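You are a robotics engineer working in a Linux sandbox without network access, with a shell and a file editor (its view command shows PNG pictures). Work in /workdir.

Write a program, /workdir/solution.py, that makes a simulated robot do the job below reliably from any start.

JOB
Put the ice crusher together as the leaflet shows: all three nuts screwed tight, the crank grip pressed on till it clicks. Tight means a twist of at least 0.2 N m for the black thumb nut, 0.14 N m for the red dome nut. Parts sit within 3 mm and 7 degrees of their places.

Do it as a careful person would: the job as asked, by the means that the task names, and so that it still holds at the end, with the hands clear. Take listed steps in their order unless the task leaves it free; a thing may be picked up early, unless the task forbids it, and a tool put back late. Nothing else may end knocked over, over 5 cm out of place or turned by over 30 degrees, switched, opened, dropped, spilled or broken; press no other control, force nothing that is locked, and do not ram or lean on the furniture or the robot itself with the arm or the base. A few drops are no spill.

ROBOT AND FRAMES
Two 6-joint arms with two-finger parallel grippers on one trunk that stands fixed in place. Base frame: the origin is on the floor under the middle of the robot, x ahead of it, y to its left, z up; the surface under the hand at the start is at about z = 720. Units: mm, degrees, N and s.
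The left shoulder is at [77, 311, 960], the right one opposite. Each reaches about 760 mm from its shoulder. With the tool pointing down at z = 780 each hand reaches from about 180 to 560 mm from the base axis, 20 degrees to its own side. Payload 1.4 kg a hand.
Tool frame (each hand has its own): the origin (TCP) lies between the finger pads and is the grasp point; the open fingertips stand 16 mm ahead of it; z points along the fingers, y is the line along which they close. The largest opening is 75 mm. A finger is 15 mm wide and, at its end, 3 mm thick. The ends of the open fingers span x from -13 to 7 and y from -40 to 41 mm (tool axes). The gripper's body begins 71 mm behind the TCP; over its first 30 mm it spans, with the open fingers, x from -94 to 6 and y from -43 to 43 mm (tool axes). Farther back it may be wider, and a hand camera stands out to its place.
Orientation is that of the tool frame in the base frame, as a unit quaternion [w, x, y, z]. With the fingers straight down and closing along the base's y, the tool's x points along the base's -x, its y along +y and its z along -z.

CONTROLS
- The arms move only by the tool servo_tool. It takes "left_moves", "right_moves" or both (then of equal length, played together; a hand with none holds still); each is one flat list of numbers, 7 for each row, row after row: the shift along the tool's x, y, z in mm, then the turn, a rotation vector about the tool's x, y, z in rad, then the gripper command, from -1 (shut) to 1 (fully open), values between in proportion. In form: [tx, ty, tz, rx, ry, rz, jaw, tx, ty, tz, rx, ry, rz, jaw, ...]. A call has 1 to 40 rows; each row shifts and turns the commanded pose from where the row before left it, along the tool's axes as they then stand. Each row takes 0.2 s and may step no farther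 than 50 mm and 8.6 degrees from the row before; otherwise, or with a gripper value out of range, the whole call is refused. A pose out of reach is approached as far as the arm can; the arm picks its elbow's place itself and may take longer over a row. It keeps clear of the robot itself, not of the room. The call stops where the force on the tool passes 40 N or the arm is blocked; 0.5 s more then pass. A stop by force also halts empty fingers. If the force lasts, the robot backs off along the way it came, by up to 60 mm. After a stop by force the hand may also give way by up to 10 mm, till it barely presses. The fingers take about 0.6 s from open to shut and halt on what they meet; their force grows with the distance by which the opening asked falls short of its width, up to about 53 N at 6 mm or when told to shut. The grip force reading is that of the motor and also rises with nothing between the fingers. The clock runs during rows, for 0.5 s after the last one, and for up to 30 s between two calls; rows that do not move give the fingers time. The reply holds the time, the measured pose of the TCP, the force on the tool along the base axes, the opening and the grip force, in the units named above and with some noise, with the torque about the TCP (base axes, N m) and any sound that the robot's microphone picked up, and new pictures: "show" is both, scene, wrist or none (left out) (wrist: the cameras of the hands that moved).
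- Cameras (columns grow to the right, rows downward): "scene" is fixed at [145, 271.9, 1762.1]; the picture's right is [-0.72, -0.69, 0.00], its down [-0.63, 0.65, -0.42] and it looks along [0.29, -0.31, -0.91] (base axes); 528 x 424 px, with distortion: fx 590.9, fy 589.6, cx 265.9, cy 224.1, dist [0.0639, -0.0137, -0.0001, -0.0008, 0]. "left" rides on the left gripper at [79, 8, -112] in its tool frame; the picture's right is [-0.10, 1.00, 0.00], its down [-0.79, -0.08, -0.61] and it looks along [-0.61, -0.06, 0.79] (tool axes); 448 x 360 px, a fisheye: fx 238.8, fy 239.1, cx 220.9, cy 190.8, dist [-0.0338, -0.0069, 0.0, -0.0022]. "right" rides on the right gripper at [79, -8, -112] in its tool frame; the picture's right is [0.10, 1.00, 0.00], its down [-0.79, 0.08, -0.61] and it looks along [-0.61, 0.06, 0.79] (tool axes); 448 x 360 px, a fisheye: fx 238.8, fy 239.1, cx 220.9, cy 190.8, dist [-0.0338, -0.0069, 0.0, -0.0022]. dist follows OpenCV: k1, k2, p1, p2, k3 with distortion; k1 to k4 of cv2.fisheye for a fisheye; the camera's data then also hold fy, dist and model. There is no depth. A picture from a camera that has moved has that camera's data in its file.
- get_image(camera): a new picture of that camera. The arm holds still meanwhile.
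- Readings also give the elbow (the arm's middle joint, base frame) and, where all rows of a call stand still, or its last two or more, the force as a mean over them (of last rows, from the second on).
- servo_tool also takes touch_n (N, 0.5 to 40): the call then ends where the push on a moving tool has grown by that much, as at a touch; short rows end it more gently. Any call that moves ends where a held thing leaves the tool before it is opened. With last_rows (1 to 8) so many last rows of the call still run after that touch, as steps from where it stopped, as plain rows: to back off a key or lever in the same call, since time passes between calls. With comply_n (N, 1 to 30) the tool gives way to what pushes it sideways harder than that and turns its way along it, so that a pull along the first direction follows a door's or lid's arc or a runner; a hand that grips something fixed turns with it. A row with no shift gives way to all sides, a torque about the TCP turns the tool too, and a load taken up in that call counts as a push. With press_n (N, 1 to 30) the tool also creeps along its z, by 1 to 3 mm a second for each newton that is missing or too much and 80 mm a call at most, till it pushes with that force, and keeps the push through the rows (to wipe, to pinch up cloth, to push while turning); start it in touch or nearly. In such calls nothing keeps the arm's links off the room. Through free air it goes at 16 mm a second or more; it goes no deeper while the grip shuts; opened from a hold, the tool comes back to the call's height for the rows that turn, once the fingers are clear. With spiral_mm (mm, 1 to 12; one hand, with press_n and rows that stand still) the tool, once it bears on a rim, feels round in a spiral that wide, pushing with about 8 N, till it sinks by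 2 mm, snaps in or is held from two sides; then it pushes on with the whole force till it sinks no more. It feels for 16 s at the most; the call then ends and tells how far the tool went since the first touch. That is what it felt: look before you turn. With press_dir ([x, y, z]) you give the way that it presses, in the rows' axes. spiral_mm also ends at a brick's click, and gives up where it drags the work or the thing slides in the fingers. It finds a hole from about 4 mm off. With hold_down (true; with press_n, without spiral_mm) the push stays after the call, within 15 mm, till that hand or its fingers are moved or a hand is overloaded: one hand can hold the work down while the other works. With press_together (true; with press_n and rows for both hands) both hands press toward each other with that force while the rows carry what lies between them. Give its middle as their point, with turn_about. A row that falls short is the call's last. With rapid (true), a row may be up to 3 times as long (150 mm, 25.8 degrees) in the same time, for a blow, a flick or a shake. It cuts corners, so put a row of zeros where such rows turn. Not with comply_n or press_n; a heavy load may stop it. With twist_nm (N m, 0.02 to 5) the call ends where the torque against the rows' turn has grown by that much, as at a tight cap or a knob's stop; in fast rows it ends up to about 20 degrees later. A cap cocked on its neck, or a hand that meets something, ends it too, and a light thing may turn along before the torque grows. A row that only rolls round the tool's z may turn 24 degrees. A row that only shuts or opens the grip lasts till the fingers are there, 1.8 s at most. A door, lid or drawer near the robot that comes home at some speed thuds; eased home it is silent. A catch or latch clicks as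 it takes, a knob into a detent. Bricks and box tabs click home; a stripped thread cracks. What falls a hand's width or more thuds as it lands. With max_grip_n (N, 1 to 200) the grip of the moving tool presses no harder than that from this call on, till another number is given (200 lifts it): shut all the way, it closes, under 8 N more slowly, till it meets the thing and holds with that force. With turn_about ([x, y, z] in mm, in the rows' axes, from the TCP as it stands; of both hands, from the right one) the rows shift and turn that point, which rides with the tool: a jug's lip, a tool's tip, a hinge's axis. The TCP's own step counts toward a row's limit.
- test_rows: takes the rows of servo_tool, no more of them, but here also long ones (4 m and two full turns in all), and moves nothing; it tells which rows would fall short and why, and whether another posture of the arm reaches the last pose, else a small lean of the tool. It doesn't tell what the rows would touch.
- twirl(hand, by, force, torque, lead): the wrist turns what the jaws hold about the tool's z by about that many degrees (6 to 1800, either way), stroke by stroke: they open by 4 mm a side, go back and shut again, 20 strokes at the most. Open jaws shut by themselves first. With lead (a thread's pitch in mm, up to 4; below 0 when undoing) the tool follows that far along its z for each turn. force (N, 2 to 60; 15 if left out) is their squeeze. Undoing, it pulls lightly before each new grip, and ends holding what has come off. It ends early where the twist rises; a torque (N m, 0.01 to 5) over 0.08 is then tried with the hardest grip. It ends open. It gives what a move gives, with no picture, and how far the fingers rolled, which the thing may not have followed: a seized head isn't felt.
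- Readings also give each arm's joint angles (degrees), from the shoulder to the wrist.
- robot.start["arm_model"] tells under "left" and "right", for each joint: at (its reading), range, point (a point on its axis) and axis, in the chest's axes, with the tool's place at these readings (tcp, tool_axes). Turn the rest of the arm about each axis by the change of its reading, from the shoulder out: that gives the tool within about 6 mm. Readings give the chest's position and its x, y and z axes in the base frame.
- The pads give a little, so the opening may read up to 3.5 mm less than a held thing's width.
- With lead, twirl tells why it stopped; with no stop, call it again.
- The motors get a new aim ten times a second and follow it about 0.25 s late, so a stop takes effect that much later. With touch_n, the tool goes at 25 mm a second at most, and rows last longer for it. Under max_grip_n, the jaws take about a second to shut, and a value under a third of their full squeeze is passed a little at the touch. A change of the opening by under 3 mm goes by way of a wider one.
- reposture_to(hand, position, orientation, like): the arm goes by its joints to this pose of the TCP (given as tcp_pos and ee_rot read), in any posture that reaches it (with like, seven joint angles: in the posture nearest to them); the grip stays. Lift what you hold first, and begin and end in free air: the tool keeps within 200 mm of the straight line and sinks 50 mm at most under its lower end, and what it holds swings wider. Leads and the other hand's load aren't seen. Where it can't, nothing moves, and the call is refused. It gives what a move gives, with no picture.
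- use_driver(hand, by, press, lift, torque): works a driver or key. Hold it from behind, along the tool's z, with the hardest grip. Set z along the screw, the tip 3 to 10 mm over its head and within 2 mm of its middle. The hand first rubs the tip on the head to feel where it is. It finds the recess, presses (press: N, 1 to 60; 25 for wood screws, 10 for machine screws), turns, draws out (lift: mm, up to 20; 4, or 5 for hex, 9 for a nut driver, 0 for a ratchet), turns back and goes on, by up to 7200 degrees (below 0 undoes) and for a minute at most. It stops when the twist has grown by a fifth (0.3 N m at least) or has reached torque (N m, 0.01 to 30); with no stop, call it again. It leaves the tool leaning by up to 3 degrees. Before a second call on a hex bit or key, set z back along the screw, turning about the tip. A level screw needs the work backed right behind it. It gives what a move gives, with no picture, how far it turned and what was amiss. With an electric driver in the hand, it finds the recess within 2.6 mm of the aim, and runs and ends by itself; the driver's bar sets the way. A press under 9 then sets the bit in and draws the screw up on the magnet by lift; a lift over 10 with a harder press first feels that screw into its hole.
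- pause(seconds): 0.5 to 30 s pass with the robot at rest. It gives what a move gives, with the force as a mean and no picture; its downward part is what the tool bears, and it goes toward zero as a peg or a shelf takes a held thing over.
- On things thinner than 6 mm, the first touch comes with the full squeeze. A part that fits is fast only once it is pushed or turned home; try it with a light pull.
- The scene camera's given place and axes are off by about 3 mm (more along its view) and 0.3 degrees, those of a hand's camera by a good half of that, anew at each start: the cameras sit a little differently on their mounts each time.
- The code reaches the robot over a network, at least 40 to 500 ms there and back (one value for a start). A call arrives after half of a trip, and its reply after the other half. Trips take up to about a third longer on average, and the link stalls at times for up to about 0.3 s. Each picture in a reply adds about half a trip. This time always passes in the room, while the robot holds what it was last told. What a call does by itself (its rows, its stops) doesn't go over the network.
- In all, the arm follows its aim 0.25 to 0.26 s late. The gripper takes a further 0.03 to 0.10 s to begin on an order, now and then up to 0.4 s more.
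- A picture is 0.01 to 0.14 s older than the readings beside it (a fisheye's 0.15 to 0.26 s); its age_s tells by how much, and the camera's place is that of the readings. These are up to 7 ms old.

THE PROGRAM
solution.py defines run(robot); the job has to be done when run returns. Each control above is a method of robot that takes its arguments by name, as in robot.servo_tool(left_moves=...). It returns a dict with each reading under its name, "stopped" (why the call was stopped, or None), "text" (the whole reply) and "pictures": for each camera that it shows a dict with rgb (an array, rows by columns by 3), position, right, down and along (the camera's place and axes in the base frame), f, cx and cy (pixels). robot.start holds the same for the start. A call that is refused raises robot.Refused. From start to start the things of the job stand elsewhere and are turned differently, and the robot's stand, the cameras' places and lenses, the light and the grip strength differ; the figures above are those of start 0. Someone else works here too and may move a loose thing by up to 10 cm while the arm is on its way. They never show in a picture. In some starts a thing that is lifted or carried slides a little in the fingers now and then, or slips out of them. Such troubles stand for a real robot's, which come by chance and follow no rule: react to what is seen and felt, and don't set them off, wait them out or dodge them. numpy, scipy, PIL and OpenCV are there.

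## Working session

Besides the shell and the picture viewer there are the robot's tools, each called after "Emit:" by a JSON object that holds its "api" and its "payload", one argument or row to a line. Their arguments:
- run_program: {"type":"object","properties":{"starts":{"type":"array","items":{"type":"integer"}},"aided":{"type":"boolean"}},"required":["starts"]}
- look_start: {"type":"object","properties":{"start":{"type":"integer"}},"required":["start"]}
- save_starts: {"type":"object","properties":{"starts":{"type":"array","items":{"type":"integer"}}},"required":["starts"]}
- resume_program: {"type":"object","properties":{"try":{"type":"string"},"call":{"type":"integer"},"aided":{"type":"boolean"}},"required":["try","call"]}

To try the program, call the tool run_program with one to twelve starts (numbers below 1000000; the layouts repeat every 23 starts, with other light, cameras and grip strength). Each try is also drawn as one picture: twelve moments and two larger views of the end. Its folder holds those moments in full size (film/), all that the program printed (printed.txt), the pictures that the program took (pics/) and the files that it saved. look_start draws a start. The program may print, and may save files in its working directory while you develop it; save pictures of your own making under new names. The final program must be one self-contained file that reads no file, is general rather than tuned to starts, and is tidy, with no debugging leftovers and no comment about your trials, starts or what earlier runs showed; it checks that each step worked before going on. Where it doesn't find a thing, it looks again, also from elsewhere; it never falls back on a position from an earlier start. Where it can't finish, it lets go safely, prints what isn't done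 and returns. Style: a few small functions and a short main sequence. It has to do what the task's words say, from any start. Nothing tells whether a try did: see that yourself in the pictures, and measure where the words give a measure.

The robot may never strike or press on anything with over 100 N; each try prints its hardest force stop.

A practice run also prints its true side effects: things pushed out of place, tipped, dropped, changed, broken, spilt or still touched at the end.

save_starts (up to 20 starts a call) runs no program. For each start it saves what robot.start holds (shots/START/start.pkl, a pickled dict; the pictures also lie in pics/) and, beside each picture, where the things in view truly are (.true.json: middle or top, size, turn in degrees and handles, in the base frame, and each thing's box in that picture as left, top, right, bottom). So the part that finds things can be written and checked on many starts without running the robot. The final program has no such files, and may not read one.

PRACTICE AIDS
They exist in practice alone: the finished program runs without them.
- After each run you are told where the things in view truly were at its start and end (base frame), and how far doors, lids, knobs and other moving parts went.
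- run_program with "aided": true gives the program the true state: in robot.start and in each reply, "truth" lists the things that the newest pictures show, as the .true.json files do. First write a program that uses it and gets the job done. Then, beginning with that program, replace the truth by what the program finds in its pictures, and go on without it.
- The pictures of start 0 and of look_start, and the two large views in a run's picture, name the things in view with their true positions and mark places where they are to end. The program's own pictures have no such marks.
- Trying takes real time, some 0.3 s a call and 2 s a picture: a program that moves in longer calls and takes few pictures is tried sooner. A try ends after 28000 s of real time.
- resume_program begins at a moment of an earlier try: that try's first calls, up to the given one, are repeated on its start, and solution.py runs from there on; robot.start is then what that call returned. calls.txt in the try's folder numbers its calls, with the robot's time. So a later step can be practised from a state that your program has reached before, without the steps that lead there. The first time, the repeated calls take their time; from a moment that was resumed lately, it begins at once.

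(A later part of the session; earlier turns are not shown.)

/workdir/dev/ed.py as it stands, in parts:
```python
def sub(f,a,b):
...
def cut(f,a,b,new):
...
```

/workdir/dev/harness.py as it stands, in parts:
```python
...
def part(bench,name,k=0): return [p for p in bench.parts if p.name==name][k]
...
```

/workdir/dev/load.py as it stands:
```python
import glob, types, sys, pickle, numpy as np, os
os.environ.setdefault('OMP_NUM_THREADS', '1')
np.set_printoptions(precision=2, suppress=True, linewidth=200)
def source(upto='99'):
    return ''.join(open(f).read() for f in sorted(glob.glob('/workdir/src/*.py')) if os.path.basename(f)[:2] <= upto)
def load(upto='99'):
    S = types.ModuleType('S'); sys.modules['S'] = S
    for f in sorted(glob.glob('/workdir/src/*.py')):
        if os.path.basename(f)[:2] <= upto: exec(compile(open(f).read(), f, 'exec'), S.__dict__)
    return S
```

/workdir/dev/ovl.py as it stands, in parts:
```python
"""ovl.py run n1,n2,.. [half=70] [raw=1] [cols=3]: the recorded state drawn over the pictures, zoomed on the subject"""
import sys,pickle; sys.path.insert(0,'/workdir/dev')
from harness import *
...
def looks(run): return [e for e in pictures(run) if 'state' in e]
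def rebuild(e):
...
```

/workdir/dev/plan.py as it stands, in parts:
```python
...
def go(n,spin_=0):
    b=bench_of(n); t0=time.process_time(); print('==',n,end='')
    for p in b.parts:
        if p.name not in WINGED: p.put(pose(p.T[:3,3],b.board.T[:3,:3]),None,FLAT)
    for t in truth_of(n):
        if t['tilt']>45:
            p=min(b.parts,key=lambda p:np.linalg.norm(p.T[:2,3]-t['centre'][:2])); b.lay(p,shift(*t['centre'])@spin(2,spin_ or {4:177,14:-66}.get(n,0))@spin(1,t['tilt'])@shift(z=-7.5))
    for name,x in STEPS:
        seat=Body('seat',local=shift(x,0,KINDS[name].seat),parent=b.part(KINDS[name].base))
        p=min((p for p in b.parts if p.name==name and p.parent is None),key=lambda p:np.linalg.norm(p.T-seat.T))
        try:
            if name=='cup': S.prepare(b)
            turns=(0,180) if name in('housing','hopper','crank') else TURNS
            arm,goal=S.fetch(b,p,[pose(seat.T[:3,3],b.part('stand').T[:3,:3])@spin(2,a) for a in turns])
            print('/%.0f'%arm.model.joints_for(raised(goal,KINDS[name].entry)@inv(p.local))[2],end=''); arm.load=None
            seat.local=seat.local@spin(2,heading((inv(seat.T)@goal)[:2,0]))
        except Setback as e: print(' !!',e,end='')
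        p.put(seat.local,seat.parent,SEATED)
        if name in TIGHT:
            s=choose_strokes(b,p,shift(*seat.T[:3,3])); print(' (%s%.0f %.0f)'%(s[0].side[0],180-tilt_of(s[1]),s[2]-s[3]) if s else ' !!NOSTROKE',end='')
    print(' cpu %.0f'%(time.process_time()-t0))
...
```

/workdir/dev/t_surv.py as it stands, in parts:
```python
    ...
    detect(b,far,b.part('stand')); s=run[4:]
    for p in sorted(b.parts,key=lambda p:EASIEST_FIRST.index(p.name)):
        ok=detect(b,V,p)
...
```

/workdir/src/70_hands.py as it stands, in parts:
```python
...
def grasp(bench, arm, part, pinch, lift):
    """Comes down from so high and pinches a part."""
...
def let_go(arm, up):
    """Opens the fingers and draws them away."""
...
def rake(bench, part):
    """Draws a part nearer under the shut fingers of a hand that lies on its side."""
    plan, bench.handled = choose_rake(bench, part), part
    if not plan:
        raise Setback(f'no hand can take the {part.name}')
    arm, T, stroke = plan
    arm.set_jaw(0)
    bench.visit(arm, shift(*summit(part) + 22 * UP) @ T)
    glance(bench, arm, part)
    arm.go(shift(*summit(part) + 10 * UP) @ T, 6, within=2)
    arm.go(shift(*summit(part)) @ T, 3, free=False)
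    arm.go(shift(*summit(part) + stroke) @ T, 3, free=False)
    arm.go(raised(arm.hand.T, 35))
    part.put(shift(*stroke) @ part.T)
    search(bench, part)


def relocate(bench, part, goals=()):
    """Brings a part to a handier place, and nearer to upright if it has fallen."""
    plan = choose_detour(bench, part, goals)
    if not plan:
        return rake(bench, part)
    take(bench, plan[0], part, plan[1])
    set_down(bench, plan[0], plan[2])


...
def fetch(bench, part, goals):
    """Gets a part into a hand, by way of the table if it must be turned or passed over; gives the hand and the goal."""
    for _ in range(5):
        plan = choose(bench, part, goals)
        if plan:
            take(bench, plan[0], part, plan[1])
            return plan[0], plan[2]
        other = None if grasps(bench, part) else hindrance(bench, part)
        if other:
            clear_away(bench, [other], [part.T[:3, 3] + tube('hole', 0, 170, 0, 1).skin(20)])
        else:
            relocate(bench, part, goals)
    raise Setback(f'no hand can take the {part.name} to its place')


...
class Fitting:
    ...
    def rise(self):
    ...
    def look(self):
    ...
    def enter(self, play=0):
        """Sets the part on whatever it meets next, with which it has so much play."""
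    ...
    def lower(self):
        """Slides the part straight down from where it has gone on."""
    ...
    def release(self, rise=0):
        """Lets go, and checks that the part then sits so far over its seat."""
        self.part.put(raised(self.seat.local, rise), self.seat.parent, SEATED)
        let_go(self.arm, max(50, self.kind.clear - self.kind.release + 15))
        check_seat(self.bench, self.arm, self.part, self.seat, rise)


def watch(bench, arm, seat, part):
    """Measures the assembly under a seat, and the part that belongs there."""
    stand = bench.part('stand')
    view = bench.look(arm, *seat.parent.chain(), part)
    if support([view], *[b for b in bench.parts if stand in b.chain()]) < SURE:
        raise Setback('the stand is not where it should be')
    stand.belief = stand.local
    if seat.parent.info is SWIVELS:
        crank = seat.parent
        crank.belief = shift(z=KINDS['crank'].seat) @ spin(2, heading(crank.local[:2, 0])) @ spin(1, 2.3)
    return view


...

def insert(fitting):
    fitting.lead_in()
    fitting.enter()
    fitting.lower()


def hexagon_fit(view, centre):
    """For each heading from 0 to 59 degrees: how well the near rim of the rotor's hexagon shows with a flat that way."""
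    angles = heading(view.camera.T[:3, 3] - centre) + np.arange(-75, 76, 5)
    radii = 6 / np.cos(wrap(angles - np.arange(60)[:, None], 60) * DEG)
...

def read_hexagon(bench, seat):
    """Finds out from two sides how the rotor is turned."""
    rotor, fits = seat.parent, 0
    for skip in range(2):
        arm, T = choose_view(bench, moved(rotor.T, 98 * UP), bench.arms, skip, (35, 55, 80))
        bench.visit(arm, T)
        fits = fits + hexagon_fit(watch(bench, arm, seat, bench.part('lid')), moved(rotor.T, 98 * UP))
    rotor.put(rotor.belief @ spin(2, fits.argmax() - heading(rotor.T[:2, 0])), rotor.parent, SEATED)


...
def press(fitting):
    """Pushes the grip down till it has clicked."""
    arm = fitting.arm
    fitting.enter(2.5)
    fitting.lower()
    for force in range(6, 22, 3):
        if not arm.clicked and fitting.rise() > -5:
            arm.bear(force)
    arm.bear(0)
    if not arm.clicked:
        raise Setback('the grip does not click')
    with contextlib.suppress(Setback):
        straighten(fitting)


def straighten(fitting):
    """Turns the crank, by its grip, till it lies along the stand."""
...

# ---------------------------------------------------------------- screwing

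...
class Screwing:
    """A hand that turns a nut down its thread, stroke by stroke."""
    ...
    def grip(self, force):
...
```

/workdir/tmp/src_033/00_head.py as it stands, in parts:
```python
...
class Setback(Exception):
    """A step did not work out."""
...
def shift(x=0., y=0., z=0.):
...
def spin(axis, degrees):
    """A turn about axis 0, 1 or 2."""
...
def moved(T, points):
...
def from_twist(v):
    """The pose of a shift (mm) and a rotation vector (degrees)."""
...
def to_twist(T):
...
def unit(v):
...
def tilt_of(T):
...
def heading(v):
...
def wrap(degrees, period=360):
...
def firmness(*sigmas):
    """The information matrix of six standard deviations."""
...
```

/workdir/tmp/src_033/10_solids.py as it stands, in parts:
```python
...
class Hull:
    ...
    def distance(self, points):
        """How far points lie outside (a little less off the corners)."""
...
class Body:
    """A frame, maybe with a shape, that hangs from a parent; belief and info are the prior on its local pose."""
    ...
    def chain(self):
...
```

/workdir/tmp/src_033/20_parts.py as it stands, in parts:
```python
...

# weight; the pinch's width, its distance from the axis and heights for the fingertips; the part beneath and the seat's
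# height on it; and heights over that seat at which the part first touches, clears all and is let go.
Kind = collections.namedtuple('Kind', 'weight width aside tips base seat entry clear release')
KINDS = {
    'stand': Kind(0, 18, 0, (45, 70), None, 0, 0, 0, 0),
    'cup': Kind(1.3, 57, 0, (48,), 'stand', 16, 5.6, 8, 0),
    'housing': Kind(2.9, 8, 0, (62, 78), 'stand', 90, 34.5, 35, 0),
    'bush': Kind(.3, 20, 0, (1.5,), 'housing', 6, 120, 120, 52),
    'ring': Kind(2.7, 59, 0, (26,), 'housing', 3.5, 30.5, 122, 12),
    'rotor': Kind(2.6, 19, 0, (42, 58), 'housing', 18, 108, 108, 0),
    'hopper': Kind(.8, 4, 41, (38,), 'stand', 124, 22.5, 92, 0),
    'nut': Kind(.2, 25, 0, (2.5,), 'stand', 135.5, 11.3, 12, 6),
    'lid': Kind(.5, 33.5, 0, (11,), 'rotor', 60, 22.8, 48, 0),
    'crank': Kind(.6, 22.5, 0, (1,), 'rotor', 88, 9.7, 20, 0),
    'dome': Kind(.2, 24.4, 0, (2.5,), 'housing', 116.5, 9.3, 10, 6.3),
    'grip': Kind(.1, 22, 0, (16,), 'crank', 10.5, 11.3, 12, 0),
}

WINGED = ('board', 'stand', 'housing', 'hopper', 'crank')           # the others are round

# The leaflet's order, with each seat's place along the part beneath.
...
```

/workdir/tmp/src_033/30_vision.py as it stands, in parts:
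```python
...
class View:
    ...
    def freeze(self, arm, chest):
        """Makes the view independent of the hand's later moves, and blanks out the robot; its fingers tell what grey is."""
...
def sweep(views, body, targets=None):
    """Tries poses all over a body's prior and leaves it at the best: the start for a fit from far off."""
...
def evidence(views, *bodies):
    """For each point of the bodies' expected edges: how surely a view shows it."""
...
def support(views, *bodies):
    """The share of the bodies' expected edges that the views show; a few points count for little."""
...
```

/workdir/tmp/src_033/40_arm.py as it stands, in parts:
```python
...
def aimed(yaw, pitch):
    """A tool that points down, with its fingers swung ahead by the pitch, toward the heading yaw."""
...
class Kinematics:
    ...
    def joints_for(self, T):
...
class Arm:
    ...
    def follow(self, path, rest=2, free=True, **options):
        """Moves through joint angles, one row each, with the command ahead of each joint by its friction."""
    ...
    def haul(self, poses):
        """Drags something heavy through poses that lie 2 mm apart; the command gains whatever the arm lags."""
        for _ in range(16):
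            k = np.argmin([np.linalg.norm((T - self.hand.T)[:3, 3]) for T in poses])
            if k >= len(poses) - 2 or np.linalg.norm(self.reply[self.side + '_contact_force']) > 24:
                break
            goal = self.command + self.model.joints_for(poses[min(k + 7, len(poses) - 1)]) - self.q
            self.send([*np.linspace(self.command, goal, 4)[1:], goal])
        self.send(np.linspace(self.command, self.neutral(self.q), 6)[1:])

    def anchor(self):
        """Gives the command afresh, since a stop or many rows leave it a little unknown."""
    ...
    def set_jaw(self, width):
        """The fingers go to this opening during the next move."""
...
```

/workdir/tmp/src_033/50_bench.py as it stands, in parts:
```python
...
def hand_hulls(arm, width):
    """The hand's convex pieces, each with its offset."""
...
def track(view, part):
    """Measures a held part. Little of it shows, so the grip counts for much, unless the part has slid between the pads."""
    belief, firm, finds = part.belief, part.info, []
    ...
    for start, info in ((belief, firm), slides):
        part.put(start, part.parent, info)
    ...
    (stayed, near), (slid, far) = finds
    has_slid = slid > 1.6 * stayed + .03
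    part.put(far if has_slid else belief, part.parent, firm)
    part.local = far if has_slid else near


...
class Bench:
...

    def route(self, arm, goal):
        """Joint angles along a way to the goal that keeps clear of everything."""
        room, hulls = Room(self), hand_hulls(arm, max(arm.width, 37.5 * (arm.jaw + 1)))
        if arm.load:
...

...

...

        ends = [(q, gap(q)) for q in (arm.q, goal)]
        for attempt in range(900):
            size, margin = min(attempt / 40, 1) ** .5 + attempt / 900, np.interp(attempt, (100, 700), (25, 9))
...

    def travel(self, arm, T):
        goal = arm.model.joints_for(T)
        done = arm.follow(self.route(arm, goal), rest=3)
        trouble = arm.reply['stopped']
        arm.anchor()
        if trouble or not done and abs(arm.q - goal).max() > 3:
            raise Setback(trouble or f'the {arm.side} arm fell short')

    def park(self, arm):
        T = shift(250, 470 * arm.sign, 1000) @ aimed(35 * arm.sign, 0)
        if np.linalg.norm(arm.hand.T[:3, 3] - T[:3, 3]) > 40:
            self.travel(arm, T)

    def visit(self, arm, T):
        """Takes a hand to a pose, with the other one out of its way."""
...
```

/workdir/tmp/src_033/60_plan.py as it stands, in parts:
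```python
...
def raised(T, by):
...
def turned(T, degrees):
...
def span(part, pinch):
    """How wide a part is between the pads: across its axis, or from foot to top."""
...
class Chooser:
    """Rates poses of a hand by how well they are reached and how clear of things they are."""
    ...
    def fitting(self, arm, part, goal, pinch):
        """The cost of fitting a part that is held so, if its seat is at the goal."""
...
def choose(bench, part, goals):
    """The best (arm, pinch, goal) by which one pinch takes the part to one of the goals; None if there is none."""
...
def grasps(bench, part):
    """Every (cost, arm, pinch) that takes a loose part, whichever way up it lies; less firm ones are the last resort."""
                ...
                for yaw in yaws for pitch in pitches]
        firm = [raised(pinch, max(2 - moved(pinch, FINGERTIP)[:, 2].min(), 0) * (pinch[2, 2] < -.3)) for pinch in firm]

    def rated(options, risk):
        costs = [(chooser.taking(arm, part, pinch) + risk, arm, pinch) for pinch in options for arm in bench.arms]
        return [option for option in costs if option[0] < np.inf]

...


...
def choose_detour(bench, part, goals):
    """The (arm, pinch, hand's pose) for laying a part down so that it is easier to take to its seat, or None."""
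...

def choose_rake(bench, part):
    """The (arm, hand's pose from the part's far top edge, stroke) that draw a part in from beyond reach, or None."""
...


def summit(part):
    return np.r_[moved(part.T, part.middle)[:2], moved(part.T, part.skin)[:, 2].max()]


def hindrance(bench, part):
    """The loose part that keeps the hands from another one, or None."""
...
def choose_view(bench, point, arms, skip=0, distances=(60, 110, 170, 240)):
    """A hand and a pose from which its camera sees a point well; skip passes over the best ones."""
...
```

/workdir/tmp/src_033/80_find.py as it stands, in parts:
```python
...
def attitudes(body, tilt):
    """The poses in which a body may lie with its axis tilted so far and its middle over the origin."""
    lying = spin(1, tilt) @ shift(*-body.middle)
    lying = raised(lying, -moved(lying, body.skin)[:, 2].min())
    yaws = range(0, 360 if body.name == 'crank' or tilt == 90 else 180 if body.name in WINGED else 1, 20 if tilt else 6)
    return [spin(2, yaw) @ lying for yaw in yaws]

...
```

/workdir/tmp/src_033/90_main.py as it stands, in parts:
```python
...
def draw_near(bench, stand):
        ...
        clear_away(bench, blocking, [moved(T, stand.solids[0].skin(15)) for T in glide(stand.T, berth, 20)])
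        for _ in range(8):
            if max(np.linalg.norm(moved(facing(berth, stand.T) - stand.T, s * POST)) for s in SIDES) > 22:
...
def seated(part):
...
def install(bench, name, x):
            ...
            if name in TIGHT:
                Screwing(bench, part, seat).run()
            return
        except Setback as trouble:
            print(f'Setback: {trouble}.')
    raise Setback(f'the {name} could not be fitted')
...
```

```bash
cd /workdir; cat > tmp/a.py <<'E'
import sys; sys.path.insert(0,'/workdir/dev')
from ovl import *
L={e['state']['n']:e for e in looks('033_start23')}
s=L[256]['state']; loc=inv(s['hand'])@s['parts'][s['sub']][1]; print(to_twist(loc).round(1))
for n in (256,259,265):
    v,parts,hand=rebuild(L[n]); p=parts[L[n]['state']['sub']]; own=inv(hand.T)@p.T
    print(n,'logged vs take',to_twist(inv(loc)@own).round(1),'%.2f'%support([v],p))
    for turn in (-9,-6,-3,0,3,6,9):
        p.put(loc@spin(2,turn),hand,firmness(1.5,1.5,1.5,.6,.6,3)); s0=support([v],p); fit([v],[p],[p],(4,2)); a=support([v],p),to_twist(inv(loc)@p.local).round(1)
        p.local=p.belief; sweep([v],p,[p]); fit([v],[p],[p],(4,2))
        print('  ',turn,'%.2f'%s0,'%.2f'%a[0],a[1],'| %.2f'%support([v],p),to_twist(inv(loc)@p.local).round(1))
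E
python3 tmp/a.py
```

```text
[  22.2  -40.9   50.5  -46.2 -143.8   11.3]
256 logged vs take [0. 0. 0. 0. 0. 0.] 0.77
   -9 0.59 0.60 [  0.5  -0.8  -0.5  -0.5  -0.1 -10.1] | 0.79 [ 0.3 -0.7 -0.4 -0.5  0.  -0.2]
   -6 0.59 0.61 [ 0.4 -0.8 -0.5 -0.5 -0.1 -6.4] | 0.79 [ 0.3 -0.7 -0.4 -0.5  0.  -0.2]
   -3 0.57 0.79 [ 0.3 -0.7 -0.4 -0.5  0.  -0.1] | 0.79 [ 0.3 -0.7 -0.4 -0.5  0.  -0.2]
   0 0.77 0.79 [ 0.3 -0.7 -0.4 -0.5  0.  -0.1] | 0.79 [ 0.3 -0.7 -0.4 -0.5  0.  -0.1]
   3 0.57 0.79 [ 0.3 -0.7 -0.4 -0.5  0.  -0.1] | 0.79 [ 0.3 -0.7 -0.4 -0.5  0.  -0.1]
   6 0.55 0.56 [ 0.5 -0.9 -0.5 -0.5 -0.   6.3] | 0.79 [ 0.3 -0.7 -0.4 -0.5  0.  -0.1]
   9 0.54 0.55 [ 0.4 -0.7 -0.4 -0.5 -0.   8.3] | 0.79 [ 0.3 -0.7 -0.4 -0.5  0.  -0.1]
259 logged vs take [-0.8  1.4  0.6  0.3 -0.  -6.2] 0.36
   -9 0.36 0.38 [-0.3 -0.2 -0.1 -0.5  0.1 -8.3] | 0.44 [ 0.3 -0.6 -0.5 -0.5  0.  -0.4]
   -6 0.36 0.38 [-0.2 -0.3 -0.2 -0.5  0.1 -6.6] | 0.44 [ 0.3 -0.6 -0.5 -0.5 -0.  -0.3]
   -3 0.35 0.44 [ 0.4 -0.5 -0.5 -0.5 -0.  -0.3] | 0.44 [ 0.3 -0.5 -0.5 -0.5 -0.  -0.3]
   0 0.43 0.44 [ 0.4 -0.5 -0.5 -0.4 -0.  -0.3] | 0.44 [ 0.4 -0.5 -0.5 -0.4 -0.  -0.3]
   3 0.37 0.37 [ 0.2 -0.8 -0.5 -0.6  0.   2.8] | 0.44 [ 0.4 -0.5 -0.5 -0.4 -0.  -0.3]
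   6 0.35 0.38 [-0.  -0.3 -0.2 -0.4  0.1  7.9] | 0.38 [-0.  -0.3 -0.2 -0.4  0.1  7.9]
   9 0.36 0.38 [-0.1 -0.5 -0.3 -0.5  0.1  8.1] | 0.38 [-0.  -0.3 -0.3 -0.4  0.1  7.9]
265 logged vs take [-0.3  0.7 -0.1  0.4 -0.1 -8.3] 0.42
   -9 0.41 0.43 [ 0.5 -0.4 -0.6 -0.2 -0.2 -8.7] | 0.52 [ 0.6 -0.5 -0.7 -0.3 -0.2 -0.1]
   -6 0.39 0.43 [ 0.5 -0.4 -0.7 -0.2 -0.3 -6. ] | 0.52 [ 0.6 -0.4 -0.7 -0.3 -0.2 -0.1]
   -3 0.40 0.52 [ 0.6 -0.4 -0.7 -0.3 -0.2 -0.1] | 0.52 [ 0.6 -0.5 -0.7 -0.3 -0.2 -0.1]
   0 0.49 0.52 [ 0.6 -0.4 -0.7 -0.3 -0.2 -0.1] | 0.52 [ 0.6 -0.4 -0.7 -0.3 -0.2 -0.1]
   3 0.37 0.52 [ 0.6 -0.5 -0.7 -0.3 -0.2 -0.1] | 0.52 [ 0.6 -0.4 -0.7 -0.3 -0.3 -0. ]
   6 0.35 0.39 [ 0.6 -0.4 -0.7 -0.3 -0.3  7.1] | 0.52 [ 0.6 -0.4 -0.7 -0.2 -0.3 -0. ]
   9 0.35 0.38 [ 0.6 -0.4 -0.6 -0.3 -0.3  7.8] | 0.38 [ 0.6 -0.5 -0.7 -0.3 -0.3  7.5]
```

```bash
cd /workdir; sed -n '/^class Body/,/^def cast/p' src/10_*; cat dev/ed.py; sed -n 1,200p dev/harness.py | cut -c1-220
```

```text
class Body:
    """A frame, maybe with a shape, that hangs from a parent; belief and info are the prior on its local pose."""

    def __init__(self, name, solids=(), local=np.eye(4), parent=None, info=None, gap=4):
        self.name = name
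        self.reshape(solids, gap)
        self.put(local, parent, info)

    def reshape(self, solids, gap=7):
        self.solids = list(solids)
        self.skin = np.vstack([s.skin(gap) for s in solids] or [np.zeros((1, 3))])
        self.middle = (self.skin.min(0) + self.skin.max(0)) / 2
        self.radius = np.linalg.norm(self.skin - self.middle, axis=1).max() + 4

    def put(self, local, parent=None, info=None):
        self.local, self.belief, self.parent, self.info = local, local, parent, info

    @property
    def T(self):
        return self.local if self.parent is None else self.parent.T @ self.local

    def chain(self):
        return [self] + (self.parent.chain() if self.parent else [])


def cast(bodies, eye, rays):
def sub(f,a,b):
    f='/workdir/'+f if '/' in f else [p for p in __import__('glob').glob('/workdir/src/*.py') if f in p][0]
    s=open(f).read(); assert s.count(a)==1,(f,s.count(a),a); open(f,'w').write(s.replace(a,b))
def cut(f,a,b,new):
    f=[p for p in __import__('glob').glob('/workdir/src/*.py') if f in p][0]; s=open(f).read(); assert s.count(a)==1,(a,s.count(a)); i=s.index(a); j=s.index(b,i); open(f,'w').write(s[:i]+new+s[j:])
import sys, pickle, time, json, os
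sys.path.insert(0,'/workdir/dev')
from load import *
S=load(); globals().update({k:v for k,v in S.__dict__.items() if not k.startswith('__')})
class Capped(BaseException): pass
class Logged:
    def __init__(s,robot): s.r=robot; s.log=[]; s.start=robot.start; s.Refused=robot.Refused; s.n=0; s.cap=1e9
    def __getattr__(s,name):
        f=getattr(s.r,name)
        def g(**kw):
            t=time.time(); rep=f(**kw); s.n+=1; lean=dict(rep)
            if name=='get_image': lean['pictures']={c:{k:v for k,v in p.items() if k!='rgb'} for c,p in rep['pictures'].items()}; lean['text']=''
            s.log.append(dict(call=name,n=s.n,kw={k:v for k,v in kw.items() if 'moves' not in k},rep=lean,real=time.time()-t))
            if rep.get('time_s',0)>s.cap: raise Capped()
            return rep
        return g
    def save(s): pickle.dump(s.log,open('log.pkl','wb'))
def extra(rep):
    skip = ('tcp_pos', 'ee_rot', 'contact_force', 'moment', 'width', 'grip_force', 'joint angles', 'elbow', 'chest', 'joints allow', 'time_s', 'truth')
    return [l for l in rep['text'].split('\n') if not any(k in l.split(':')[0] for k in skip)]
import viz
NAMES={'crusher stand':'stand','steel catch cup':'cup','red mill housing':'housing','brass bush':'bush','toothed ring':'ring','toothed rotor':'rotor','white hopper':'hopper','blue hopper lid':'lid','crank arm':'crank','b
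MID=dict(stand=73.5,cup=34,housing=63,bush=6,ring=19.5,rotor=49,hopper=25,lid=12,crank=11,nut=7.5,dome=10,grip=17,board=4.5)
def truth_of(n):
    out=[]
    for k in range(n%23,40,23):
        for c in ('scene','left','right'):
            for t in json.load(open(f'/workdir/shots/{k}/pics/000_{c}.true.json'))['things']:
                if t['name'] in NAMES and not any(o['name']==t['name'] and np.allclose(o['centre'],t['centre'],atol=3) for o in out): out.append(t)
    return out
def true_pose(t):
    g=NAMES[t['name']]; return shift(*t['centre'])@spin(2,t['yaw'])@shift(-29.5*(g=='crank'),0,-MID[g])
def from_truth(bench,n=0):
    for t in truth_of(n):
        g=NAMES[t['name']]; T=true_pose(t); T[2,3]=720 if abs(T[2,3]-720)<2 else 729 if abs(T[2,3]-729)<2 else T[2,3]
        if g=='crank' and n==0: T=pickle.load(open('/workdir/tmp/hands0.pkl','rb'))['crank']
        if g=='board': bench.board.put(T,None,FLAT)
        else: next(p for p in bench.parts if p.name==g and p.info is None).put(T,None,FLAT)
def part(bench,name,k=0): return [p for p in bench.parts if p.name==name][k]
def checkpoint(bench,name,**more):
    r=bench.robot
    for o in [bench]+bench.arms: o.robot=None
    pickle.dump((bench,more),open(f'ck_{name}.pkl','wb'))
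    for o in [bench]+bench.arms: o.robot=r
def restore(robot,run,name):
    bench,more=pickle.load(open(f'/workdir/runs/{run}/ck_{name}.pkl','rb'))
    for p in bench.parts:
        for k in ('SEATED','FLAT','LEANING','SWIVELS'):
            if p.info is not None and np.array_equal(p.info,getattr(S,k)): p.info=getattr(S,k)
    for o in [bench]+bench.arms: o.robot=robot
    bench.more=more
    return bench
def snap(view,name,bodies=None):
    os.makedirs('ov',exist_ok=True); cv2.imwrite(f'ov/{name}.png',viz.draw(S,view,bodies,2,text=name))
def begin(robot,n=0):
    import builtins; f=open('dev.txt','w',1); sys.stdout=f; r=Logged(robot); r.n=n; return r
def tell(a,tag):
    print('%-10s t %.1f'%(tag,a.reply['time_s']),'p',a.hand.T[:3,3].round(1),'lead',(a.command-a.q).round(1),'F',a.force,'w',a.width,a.reply[a.side+'_grip_force'],a.reply['stopped'] or '',*extra(a.reply))
def truth_rel(rep,*names):
    T=rep.get('truth') or []
    for t in T:
        if NAMES.get(t['name']) in names: print('   truth',NAMES[t['name']],t['centre'],'yaw',t['yaw'],'tilt',t['tilt'],t['foot_top_z'])
```

```bash
cd /workdir; cat > tmp/a.py <<'E'
import sys,time; sys.path.insert(0,'/workdir/dev')
from ovl import *
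for run in sys.argv[1:]:
  out=[]
  LL=[e for e in looks(run) if e['state']['sub'] is not None and e['state']['parts'][e['state']['sub']][0] in('dome','grip') and (e['state']['who'].startswith('check_seat') or e['state']['who'].startswith('measure<reach'))]
  for e in LL[:5]:
    v,parts,hand=rebuild(e); crank=next(p for p in parts if p.name=='crank'); grip=next(p for p in parts if p.name=='grip')
    t=next((t for t in e['rep']['truth'] if t['name']=='crank arm'),None)
    if not t: continue
    if np.linalg.norm((grip.T-crank.T)[:3,3])<70: grip.put(inv(crank.T)@grip.T,crank)
    base=shift(*crank.T[:3,3]); finds=[]; t0=time.time()
    for turn in range(0,360,8):
        crank.put(base@spin(2,turn)@spin(1,3),None,firmness(.3,.3,.3,.3,1.5,6)); tg=[b for b in parts if crank in b.chain()]
        fit([v],[crank],tg,(4,2)); ev=evidence([v],*tg)
        finds.append(((ev-.25).sum(),support([v],*tg),heading(crank.T[:2,0])))
    finds.sort(reverse=True); b=finds[0]; r=next(f for f in finds if abs(wrap(f[2]-b[2]))>10)
    out.append('%s %s: %.0f(%.2f) err %.0f vs %.0f(%.2f)'%(e['n'],e['state']['who'][:5]+e['state']['who'][-4:],b[0],b[1],wrap(b[2]-t['yaw']),r[0],r[1]))
  print(run,'%.1fs'%(time.time()-t0),' | '.join(out))
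E
python3 tmp/a.py 033_start{13,2,3,6} & python3 tmp/a.py 033_start{7,10,18,19,21}; wait
```

```text
033_start13 3.3s 797 checkease: 13(0.43) err 3 vs 2(0.32) | 802 measueach: -8(0.24) err 4 vs -10(0.21) | 973 check<run: -1(0.24) err -132 vs -2(0.15)
033_start2 3.5s 716 checkease: 17(0.49) err -1 vs -4(0.22) | 719 measueach: 13(0.41) err -3 vs -4(0.18) | 861 check<run: 12(0.42) err -2 vs -1(0.27) | 896 checkease: 24(0.48) err 1 vs -9(0.20)
033_start3 3.6s 767 checkease: 15(0.47) err -2 vs -6(0.20) | 770 measueach: 9(0.37) err -1 vs -12(0.11) | 895 check<run: 9(0.38) err -1 vs -13(0.10) | 926 checkease: 31(0.55) err -0 vs -12(0.08)
033_start6 3.4s 742 checkease: 14(0.46) err 1 vs 2(0.31) | 745 measueach: 12(0.41) err -2 vs -10(0.10) | 845 check<run: 20(0.52) err -0 vs -10(0.11) | 873 checkease: 31(0.60) err 0 vs -2(0.15)
033_start7 3.7s 673 checkease: 10(0.38) err -0 vs -10(0.18) | 676 measueach: 15(0.46) err -1 vs -8(0.14) | 787 check<run: 21(0.53) err 0 vs -11(0.12) | 838 checkease: 18(0.46) err -0 vs -1(0.22)
033_start10 3.5s 810 checkease: 16(0.46) err -0 vs -12(0.09) | 813 measueach: -5(0.26) err 1 vs -11(0.04) | 965 check<run: 7(0.36) err -3 vs -6(0.18) | 998 checkease: 30(0.52) err 1 vs -5(0.24)
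033_start18 3.5s 775 checkease: 14(0.43) err 0 vs -6(0.22) | 780 measueach: 2(0.31) err 1 vs -8(0.05) | 959 check<run: -6(0.24) err 5 vs -6(0.11) | 992 checkease: 25(0.51) err -1 vs -12(0.13)
033_start19 3.5s 1046 checkease: -6(0.15) err 0 vs -7(0.12) | 1051 measueach: 2(0.32) err 1 vs -9(0.08) | 1178 check<run: 8(0.39) err 1 vs -1(0.27) | 1212 checkease: 30(0.56) err 2 vs -16(0.08)
033_start21 3.9s 985 checkease: -6(0.23) err 0 vs -10(0.13) | 990 measueach: 2(0.31) err 1 vs -7(0.12) | 1153 check<run: 14(0.44) err 2 vs -4(0.23) | 1192 checkease: 30(0.51) err -1 vs -5(0.14)
```

```bash
cd /workdir; cat > tmp/a.py <<'E'
import sys,time; sys.path.insert(0,'/workdir/dev')
from ovl import *
L={e['state']['n']:e for e in looks('033_start23')}
R=[rebuild(L[n]) for n in (291,294,297)]; views=[r[0] for r in R]; k=L[297]['state']['sub']; parts=R[-1][1]; p=parts[k]
for v in views: v.bodies=[b for b in v.bodies if b.name!='hopper']+[p]
st=parts[0]; seat=st.T@shift(z=124); rnd=np.random.default_rng(int(sys.argv[1])); finds=[]; t0=time.time()
for h,j in itertools.product(np.arange(0,25,6),range(10)):
    p.put(raised(seat,h)@from_twist(rnd.normal(0,1,6)*(7,7,0,8,8,20)*(j>0)),None,firmness(4,4,3,5,5,6))
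    sweep(views[-2:],p,[p]); fit(views[-2:],[p],[p],(6,3,2)); finds.append((support(views[-2:],p),p.local))
finds.sort(key=lambda f:-f[0]); print(time.time()-t0)
for s,T in finds[:6]: print('%.2f'%s,moved(T,25*UP).round(),'%.0f %.0f'%(heading(T[:2,0]),tilt_of(T)))
E
python3 tmp/a.py 1 > tmp/o1 & python3 tmp/a.py 2; wait; cat tmp/o1
```

```text
28.322869539260864
0.73 [462.  20. 884.] -75 18
0.73 [462.  20. 884.] -75 18
0.73 [462.  20. 884.] -75 18
0.49 [462.  20. 884.] -120 18
0.48 [462.  20. 884.] -108 18
0.46 [462.  20. 884.] -115 18
28.415523052215576
0.73 [462.  20. 884.] -75 18
0.73 [462.  20. 884.] -75 18
0.52 [462.  20. 884.] -86 18
0.52 [462.  20. 884.] -86 18
0.31 [469.  17. 883.] -63 8
0.30 [466.  20. 883.] -81 12
```

```bash
cd /workdir; cat > tmp/e.py <<'E'
import sys; sys.path.insert(0,'/workdir/dev')
from ed import *
# kinds: least support when seated
cut('20_','# weight; the pinch','WINGED =','''# weight; the pinch's width, its distance from the axis and heights for the fingertips; the part beneath and the seat's
# height on it; heights over that seat at which the part first touches, clears all and is let go; and the share of its
# edges that must show when it is seated.
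Kind = collections.namedtuple('Kind', 'weight width aside tips base seat entry clear release shows')
KINDS = {
    'stand': Kind(0, 18, 0, (45, 70), None, 0, 0, 0, 0, 0),
    'cup': Kind(1.3, 57, 0, (48,), 'stand', 16, 5.6, 8, 0, .33),
    'housing': Kind(2.9, 8, 0, (62, 78), 'stand', 90, 34.5, 35, 0, .24),
    'bush': Kind(.3, 20, 0, (1.5,), 'housing', 6, 120, 120, 52, .15),
    'ring': Kind(2.7, 59, 0, (26,), 'housing', 3.5, 30.5, 122, 12, .25),
    'rotor': Kind(2.6, 19, 0, (42, 58), 'housing', 18, 108, 108, 0, .17),
    'hopper': Kind(.8, 4, 41, (38,), 'stand', 124, 22.5, 92, 0, .42),
    'nut': Kind(.2, 25, 0, (2.5,), 'stand', 135.5, 11.3, 12, 6, .28),
    'lid': Kind(.5, 33.5, 0, (11,), 'rotor', 60, 22.8, 48, 0, .27),
    'crank': Kind(.6, 22.5, 0, (1,), 'rotor', 88, 9.7, 20, 0, .24),
    'dome': Kind(.2, 24.4, 0, (2.5,), 'housing', 116.5, 9.3, 10, 6.3, .22),
    'grip': Kind(.1, 22, 0, (16,), 'crank', 10.5, 11.3, 12, 0, .3),
}

''')
sub('50_','''    has_slid = slid > 1.6 * stayed + .03
    part.put(far if has_slid else belief, part.parent, firm)
''','''    has_slid = slid > 1.6 * stayed + .03
    turn = to_twist(inv(belief) @ near)[5] * (stayed > .5 and part.name in WINGED)
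    part.put(far if has_slid else belief @ spin(2, turn), part.parent, firm)
''')
sub('50_','''    def route(self, arm, goal):
        """Joint angles along a way to the goal that keeps clear of everything."""''','''    def route(self, arm, goal, roundabout):
        """Joint angles along a way to the goal that keeps clear of everything."""''')
sub('50_','for attempt in range(900):','for attempt in range(20 * roundabout, 900):')
cut('50_','    def travel(self','    def park','''    def travel(self, arm, T):
        """Takes a hand to a pose; by another way if the robot itself is in the first one."""
        goal = arm.model.joints_for(T)
        for attempt in range(3):
            done = arm.follow(self.route(arm, goal, attempt), rest=3)
            trouble = arm.reply['stopped']
            arm.anchor()
            if trouble:
                raise Setback(trouble)
            if done or abs(arm.q - goal).max() < 3:
                return
        raise Setback(f'the {arm.side} arm fell short')

''')
sub('40_',"'_contact_force']) > 24:","'_contact_force']) > 30:")
sub('40_',"for _ in range(16):\n            k = np.argmin","for _ in range(20):\n            k = np.argmin")
sub('90_',"for _ in range(8):","for _ in range(12):")
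sub('70_','''    arm, T, stroke = plan
    arm.set_jaw(0)''','''    arm, T, stroke = plan
    bench.park(arm)
    arm.set_jaw(0)''')
# seats
cut('70_','def watch(bench','def insert(','''def swivelled(turn):
    """The crank's pose on the rotor; it droops a little."""
    return shift(z=KINDS['crank'].seat) @ spin(2, turn) @ spin(1, 2.3)


def watch(bench, arm, seat, part):
    """Measures the assembly under a seat, and the part that belongs there."""
    stand = bench.part('stand')
    view = bench.look(arm, *seat.parent.chain(), part)
    if support([view], *[b for b in bench.parts if stand in b.chain()]) < SURE:
        raise Setback('the stand is not where it should be')
    stand.belief = stand.local
    if seat.parent.info is SWIVELS:
        seat.parent.belief = swivelled(heading(seat.parent.local[:2, 0]))
    return view


def find_hanging(bench, views, part, seat):
    """Notes where a part hangs that has not reached its seat, or that it is lost; a big one may lie well askew."""
    heights, finds = np.arange(0, KINDS[part.name].entry + 3, 6), []
    for k in range(len(heights) + 44 * (part.radius > 40)):
        start = raised(seat.local, heights[k % len(heights)]) if k < 32 else max(finds, key=lambda find: find[0])[1]
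        stray = bench.random.normal(0, (6, 6, 0, 7, 7, 20)) * (k >= len(heights))
        part.put(start @ from_twist(stray), seat.parent, firmness(3, 3, 3, 5, 5, 6))
        sweep(views, part, [part])
        fit(views, [part], [part], (6, 3, 2))
        finds.append((support(views, part), part.local))
    found, local = max(finds, key=lambda find: find[0])
    if found < .8 * KINDS[part.name].shows:
        return part.put(seat.T)
    part.put(local, seat.parent, LEANING)
    if part.name == 'crank':
        seat.local = shift(*seat.local[:3, 3]) @ spin(2, heading(local[:2, 0]))


def check_seat(bench, arm, part, seat, rise=0, slack=2.2):
    """Makes sure that a part sits so far over its seat."""
    crank, views = part.name == 'crank', []
    for attempt in range(arm is None, 3):
        if attempt:
            arm, T = choose_view(bench, moved(seat.T, part.middle * 1.6 * UP), [arm] if arm else bench.arms, attempt - 1)
            bench.visit(arm, T)
        part.put(raised(seat.local, rise) @ spin(1, 4 * crank), seat.parent, firmness(.7, .7, 3, 2, 2, 3 + 4 * crank))
        view = watch(bench, arm, seat, part)
        off = to_twist(inv(part.belief) @ part.local)
        if support([view], part) > KINDS[part.name].shows and abs(off[2]) < slack + 2.3 * crank and np.hypot(*off[3:5]) < 5:
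            return part.put(turned(part.belief, off[5]), seat.parent, SWIVELS if crank else SEATED)
        views.append(view.freeze(arm, bench.chest))
    find_hanging(bench, views[-2:], part, seat)
    raise Setback(f'the {part.name} does not sit right')


''')
sub('70_','''    fitting.enter()
    fitting.lower()


def hexagon''','''    fitting.enter()
    fitting.lower()
    if fitting.part.name in MOUTHS and fitting.rise() > 5:
        raise Setback(f'the {fitting.part.name} has missed the studs')


def hexagon''')
cut('70_','''    with contextlib.suppress(Setback):
        straighten(fitting)''','# ---------------------------------------------------------------- screwing','''

def read_crank(bench):
    """The crank swivels at a touch: finds out where it points, and gives its angle to the stand."""
    crank = bench.part('crank')
    hub, riders = Body('seat', local=swivelled(0), parent=crank.parent), [b for b in bench.parts if crank in b.chain()]
    for skip in range(5):
        arm, T = choose_view(bench, hub.T[:3, 3] + 15 * UP, bench.arms, skip, (90, 130))
        bench.visit(arm, T)
        view, finds = watch(bench, arm, hub, crank), []
        for turn in range(0, 360, 8):
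            crank.put(swivelled(turn), crank.parent, firmness(.3, .3, .3, .3, 1.5, 6))
            fit([view], [crank], riders, (4, 2))
            finds.append(((evidence([view], *riders) - .25).sum(), heading(crank.local[:2, 0])))
        edges, turn = max(finds)
        crank.put(swivelled(turn), crank.parent, SWIVELS)
        if edges > 7 + max(other for other, at in finds if abs(wrap(at - turn)) > 12):
            return wrap(heading(crank.T[:2, 0]) - heading(bench.part('stand').T[:2, 0]), 180)
    raise Setback('the crank does not show')


def align(bench, grip, seat):
    """Turns the crank by its grip till it lies along the stand."""
    crank = seat.parent
    for _ in range(6):
        askew = read_crank(bench)
        if abs(askew) < 3.5:
            return
        arc = [turned(crank.T, -a) @ grip.local for a in np.linspace(0, np.clip(askew, -40, 40), 14)]
        plan = choose(bench, grip, arc[-1:])
        if not plan:
            break
        arm, pinch, _ = plan
        grasp(bench, arm, grip, pinch, HOVER)
        arm.follow([arm.model.joints_for(T @ pinch) for T in arc[1:]], free=False)
        arm.go(arc[-1] @ pinch, 3, within=1.5, free=False)
        crank.put(swivelled(heading((inv(crank.parent.T) @ arc[-1] @ inv(grip.local))[:2, 0])), crank.parent, SWIVELS)
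        let_go(arm, 50)
        check_seat(bench, arm, grip, seat)
    raise Setback('the crank does not lie along the stand')


''')
sub('90_','''        read_hexagon(bench, seat)
''','''        read_hexagon(bench, seat)
    if part.name == 'grip':
        read_crank(bench)
''')
sub('90_','''                Screwing(bench, part, seat).run()
''','''                Screwing(bench, part, seat).run()
            if name == 'grip':
                align(bench, part, seat)
''')
E
python3 tmp/e.py; python3 dev/lint.py; python3 - <<'E'
import sys; sys.path.insert(0,'/workdir/dev')
from harness import *
for n in SHAPES: b=Body(n,SHAPES[n]); print(n,round(b.radius),b.middle.round(1),end='; ')
E
grep -n "def press" -A14 src/70_*
```

```text
unused [] ['rated', 'free']
long [] lines 2140
board 337 [0.  0.  4.5]; stand 141 [ 0.   0.  73.2]; cup 49 [ 0.   0.  34.2]; housing 105 [ 0.   0.  62.8]; bush 16 [0.1 0.  5.8]; ring 39 [ 0.   0.  19.5]; rotor 55 [ 0.   0.  48.8]; hopper 99 [ 0.   0.  24.8]; lid 49 [ 0.   0.  11.9]; crank 47 [29.3  0.  10.5]; nut 19 [0.1 0.  7.3]; dome 20 [ 0.1  0.  10. ]; grip 22 [ 0.1  0.  16.9]; 358:def press(fitting):
359-    """Pushes the grip down till it has clicked."""
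360-    arm = fitting.arm
361-    fitting.enter(2.5)
362-    fitting.lower()
363-    for force in range(6, 22, 3):
364-        if not arm.clicked and fitting.rise() > -5:
365-            arm.bear(force)
366-    arm.bear(0)
367-    if not arm.clicked:
368-        raise Setback('the grip does not click')
369-
370-
371-def read_crank(bench):
372-    """The crank swivels at a touch: finds out where it points, and gives its angle to the stand."""
```

```bash
cd /workdir; cat > tmp/e.py <<'E'
import sys; sys.path.insert(0,'/workdir/dev')
from ed import *
cut('80_','FALLS =','EASIEST_FIRST','''FALLS = {'nut': (90, 180), 'dome': (90, 180), 'cup': (90, 180), 'bush': (90,), 'ring': (90,), 'rotor': (90,), 'grip': (90,),
         'housing': (108,), 'crank': (-90, 90, 180)}
''')
cut('80_','    lying = spin(1, tilt)','    return [spin(2, yaw)','''    lying = spin(0, tilt) @ shift(*-body.middle)
    lying = raised(lying, -moved(lying, body.skin)[:, 2].min())
    winged = body.name in WINGED
    yaws = range(0, 360 if body.name == 'crank' or tilt % 180 else 180 if winged else 1, (12 if winged else 20) if tilt else 6)
''')
cut('60_','def choose_rake','def summit','''def on_its_edge(part):
    return part.name == 'crank' and 45 < tilt_of(part.T) < 135


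def choose_rake(bench, part):
    """The (arm, hand's pose from the part's summit, stroke) that draw a far part in or tip the crank over, or None."""
    chooser, around, options, top = Chooser(bench, part), Chooser(bench), [], summit(part)
    for arm in bench.arms:
        out = (part.T - arm.model.shoulder)[:3, 3] * [1, 1, 0]
        if on_its_edge(part):
            way, start, length, hands = -unit(part.T[:3, 2] * [1, 1, 0]), (17, 16), 31, ((0,), PITCHES, (-40, -20, 0, 20, 40))
        elif np.linalg.norm(out) > 670:
            way, start, length, hands = -unit(out), (part.radius + 4, 3.5), 48, ((-90, 90), (46, 50, 54, 58), (-12, 0, 12))
        else:
            continue
        for roll, pitch, turn in itertools.product(*hands):
            T = shift(*-start[0] * way - start[1] * UP) @ aimed(heading(out) + turn, pitch) @ spin(2, roll) @ shift(z=-15)
            cost = sum(chooser.cost(arm, shift(*top + k * length * way) @ T, 0, (0, 30)) for k in (0, .5, 1)) + abs(turn) / 6
            if on_its_edge(part):
                cost += around.cost(arm, shift(*top) @ T, 0, (0, 15)) + pitch / 25
            if cost < np.inf:
                options.append((cost, (arm, T, length * way)))
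    return min(options, key=lambda option: option[0])[1] if options else None


''')
sub('60_','''        firm = [raised(pinch, max(2 - moved(pinch, FINGERTIP)[:, 2].min(), 0) * (pinch[2, 2] < -.3)) for pinch in firm]
''','''        firm = [raised(pinch, max(2 - moved(pinch, FINGERTIP)[:, 2].min(), 0) * (pinch[2, 2] < -.3)) for pinch in firm]
        firm = [pinch for pinch in firm
                if all(hull.distance(moved(inv(pinch), part.skin) - offset).min() > 1
                       for hull, offset in hand_hulls(bench.arms[0], min(span(part, pinch) + 26, 75)))]
''')
sub('70_','''    """Draws a part nearer under the shut fingers of a hand that lies on its side."""''','''    """Pushes a part with the shut fingers: nearer if it is beyond reach, over if it stands on its edge."""''')
sub('70_','''    plan = choose_detour(bench, part, goals)
    if not plan:
        return rake''','''    plan = None if on_its_edge(part) else choose_detour(bench, part, goals)
    if not plan:
        return rake''')
sub('70_','other = None if grasps(bench, part) else hindrance(bench, part)','other = None if on_its_edge(part) or grasps(bench, part) else hindrance(bench, part)')
E
python3 tmp/e.py; python3 dev/lint.py; cat dev/plan_lying.py | head -50; cat dev/t_surv.py | head -40
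```

```text
unused [] ['rated', 'free']
long [] lines 2157
import sys; sys.path.insert(0,'/workdir/dev')
from plan import *
def one(n,yaw):
    b=bench_of(n); t0=time.process_time(); print('==',n,yaw,end='')
    for p in b.parts:
        if p.name not in WINGED: p.put(pose(p.T[:3,3],b.board.T[:3,:3]),None,FLAT)
    t=[t for t in truth_of(n) if t['tilt']>45][0]
    p=min(b.parts,key=lambda p:np.linalg.norm(p.T[:2,3]-t['centre'][:2])); b.lay(p,shift(*t['centre'])@spin(2,yaw)@spin(1,t['tilt'])@shift(z=-7.5))
    st=b.part('stand')
    if not handy(b,st.T,548): st.put(choose_berth(b,st)[0],None,FLAT)
    for q,(name,x) in list(zip(b.parts[1:],STEPS))[:6]: q.put(shift(x,0,KINDS[name].seat),b.part(KINDS[name].base),SEATED)
    seat=st.T@shift(-STUD,0,135.5)
    try: S.fetch(b,p,[seat@spin(2,a) for a in TURNS])
    except Setback as e: print(' !!',e,end='')
    print(' cpu %.0f'%(time.process_time()-t0))
for n in map(int,sys.argv[1:]):
    for yaw in range(-20,340,45): one(n,yaw)
import sys; sys.path.insert(0,'/workdir/dev')
from t_det7 import *
for run in sys.argv[1:]:
    n,b,far,near=setup(run); find_board(b,far); V=far+near; TR=truth_of(n%23)
    for p in b.parts: p.put(b.board.T)
    detect(b,far,b.part('stand')); s=run[4:]
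    for p in sorted(b.parts,key=lambda p:EASIEST_FIRST.index(p.name)):
        ok=detect(b,V,p)
        if not ok: s+=' | %s LOST'%p.name; continue
        c=moved(p.T,p.middle); R=[f for f in b.results if np.linalg.norm(moved(f.T,p.middle)-c)<14]
        t=min((t for t in TR if NAMES[t['name']]==p.name),key=lambda t:np.linalg.norm(t['centre']-c))
        g=lambda F:'%.0f/%.2f'%max(((f.edges,f.support) for f in F),default=(0,0))
        flat=[f for f in R if tilt_of(f.T)<5]; lean=[f for f in R if 5<=tilt_of(f.T)<45]; ly=[f for f in R if 45<=tilt_of(f.T)<135]
        if ly and max(f.edges for f in ly)>.5*max([f.edges for f in flat+lean]+[0]) or tilt_of(p.T)>3 or t['tilt']>3:
            s+=' | %s T%d/%.0f flat %s lean %s ly %s'%(p.name,t['tilt'],tilt_of(p.T),g(flat),g(lean),g(ly))
    print(s,flush=True)
```

```bash
cd /workdir; cat dev/plan.py | cut -c1-260
```

```text
"""offline run of the planner over layouts"""
import sys; sys.path.insert(0,'/workdir/dev')
from top import *
def f1(v): return '['+' '.join('%.0f'%x for x in np.ravel(v))+']'
def fake_take(b,arm,p,G):
    print(' %s:%s%.0f J3 %.0f'%(p.name,arm.side[0],180-tilt_of(G),arm.model.joints_for(p.T@G)[2]),end=''); p.put(inv(G),arm.hand,FLAT); arm.load=p
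def fake_down(b,arm,T):
    p=arm.load; arm.hand.put(T); b.lay(p,settled(p,p.T)); arm.load=None; print(' DOWN',f1(p.T[:3,3]),'tilt %.0f'%tilt_of(p.T),end='')
def fake_drag(b,st,berth):
    a,G,T=choose_pull(b,st,berth); print(' DRAG',f1(st.T[:2,3]),'>',f1(T[:2,3]),'%.0f'%heading(T[:2,0]),a.side[0],round(180-tilt_of(G)),'z%.0f'%G[2,3],a.model.joints_for(st.T@G).round(),end=''); st.put(T,None,FLAT)
def fake_rake(b,p):
    plan=choose_rake(b,p)
    if not plan: raise Setback('no hand can take '+p.name)
    a,T,s=plan; print(' RAKE',p.name,a.side[0],a.model.joints_for(shift(*summit(p))@T).round(),end=''); b.lay(p,shift(*s*.8)@p.T)
S.take,S.set_down,S.drag,S.rake=fake_take,fake_down,fake_drag,fake_rake
def go(n,spin_=0):
    b=bench_of(n); t0=time.process_time(); print('==',n,end='')
    for p in b.parts:
        if p.name not in WINGED: p.put(pose(p.T[:3,3],b.board.T[:3,:3]),None,FLAT)
    for t in truth_of(n):
        if t['tilt']>45:
            p=min(b.parts,key=lambda p:np.linalg.norm(p.T[:2,3]-t['centre'][:2])); b.lay(p,shift(*t['centre'])@spin(2,spin_ or {4:177,14:-66}.get(n,0))@spin(1,t['tilt'])@shift(z=-7.5))
    for name,x in STEPS:
        seat=Body('seat',local=shift(x,0,KINDS[name].seat),parent=b.part(KINDS[name].base))
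        p=min((p for p in b.parts if p.name==name and p.parent is None),key=lambda p:np.linalg.norm(p.T-seat.T))
        try:
            if name=='cup': S.prepare(b)
            turns=(0,180) if name in('housing','hopper','crank') else TURNS
            arm,goal=S.fetch(b,p,[pose(seat.T[:3,3],b.part('stand').T[:3,:3])@spin(2,a) for a in turns])
            print('/%.0f'%arm.model.joints_for(raised(goal,KINDS[name].entry)@inv(p.local))[2],end=''); arm.load=None
            seat.local=seat.local@spin(2,heading((inv(seat.T)@goal)[:2,0]))
        except Setback as e: print(' !!',e,end='')
        p.put(seat.local,seat.parent,SEATED)
        if name in TIGHT:
            s=choose_strokes(b,p,shift(*seat.T[:3,3])); print(' (%s%.0f %.0f)'%(s[0].side[0],180-tilt_of(s[1]),s[2]-s[3]) if s else ' !!NOSTROKE',end='')
    print(' cpu %.0f'%(time.process_time()-t0))
if __name__=='__main__':
    for n in sys.argv[1:]: go(int(n))
```

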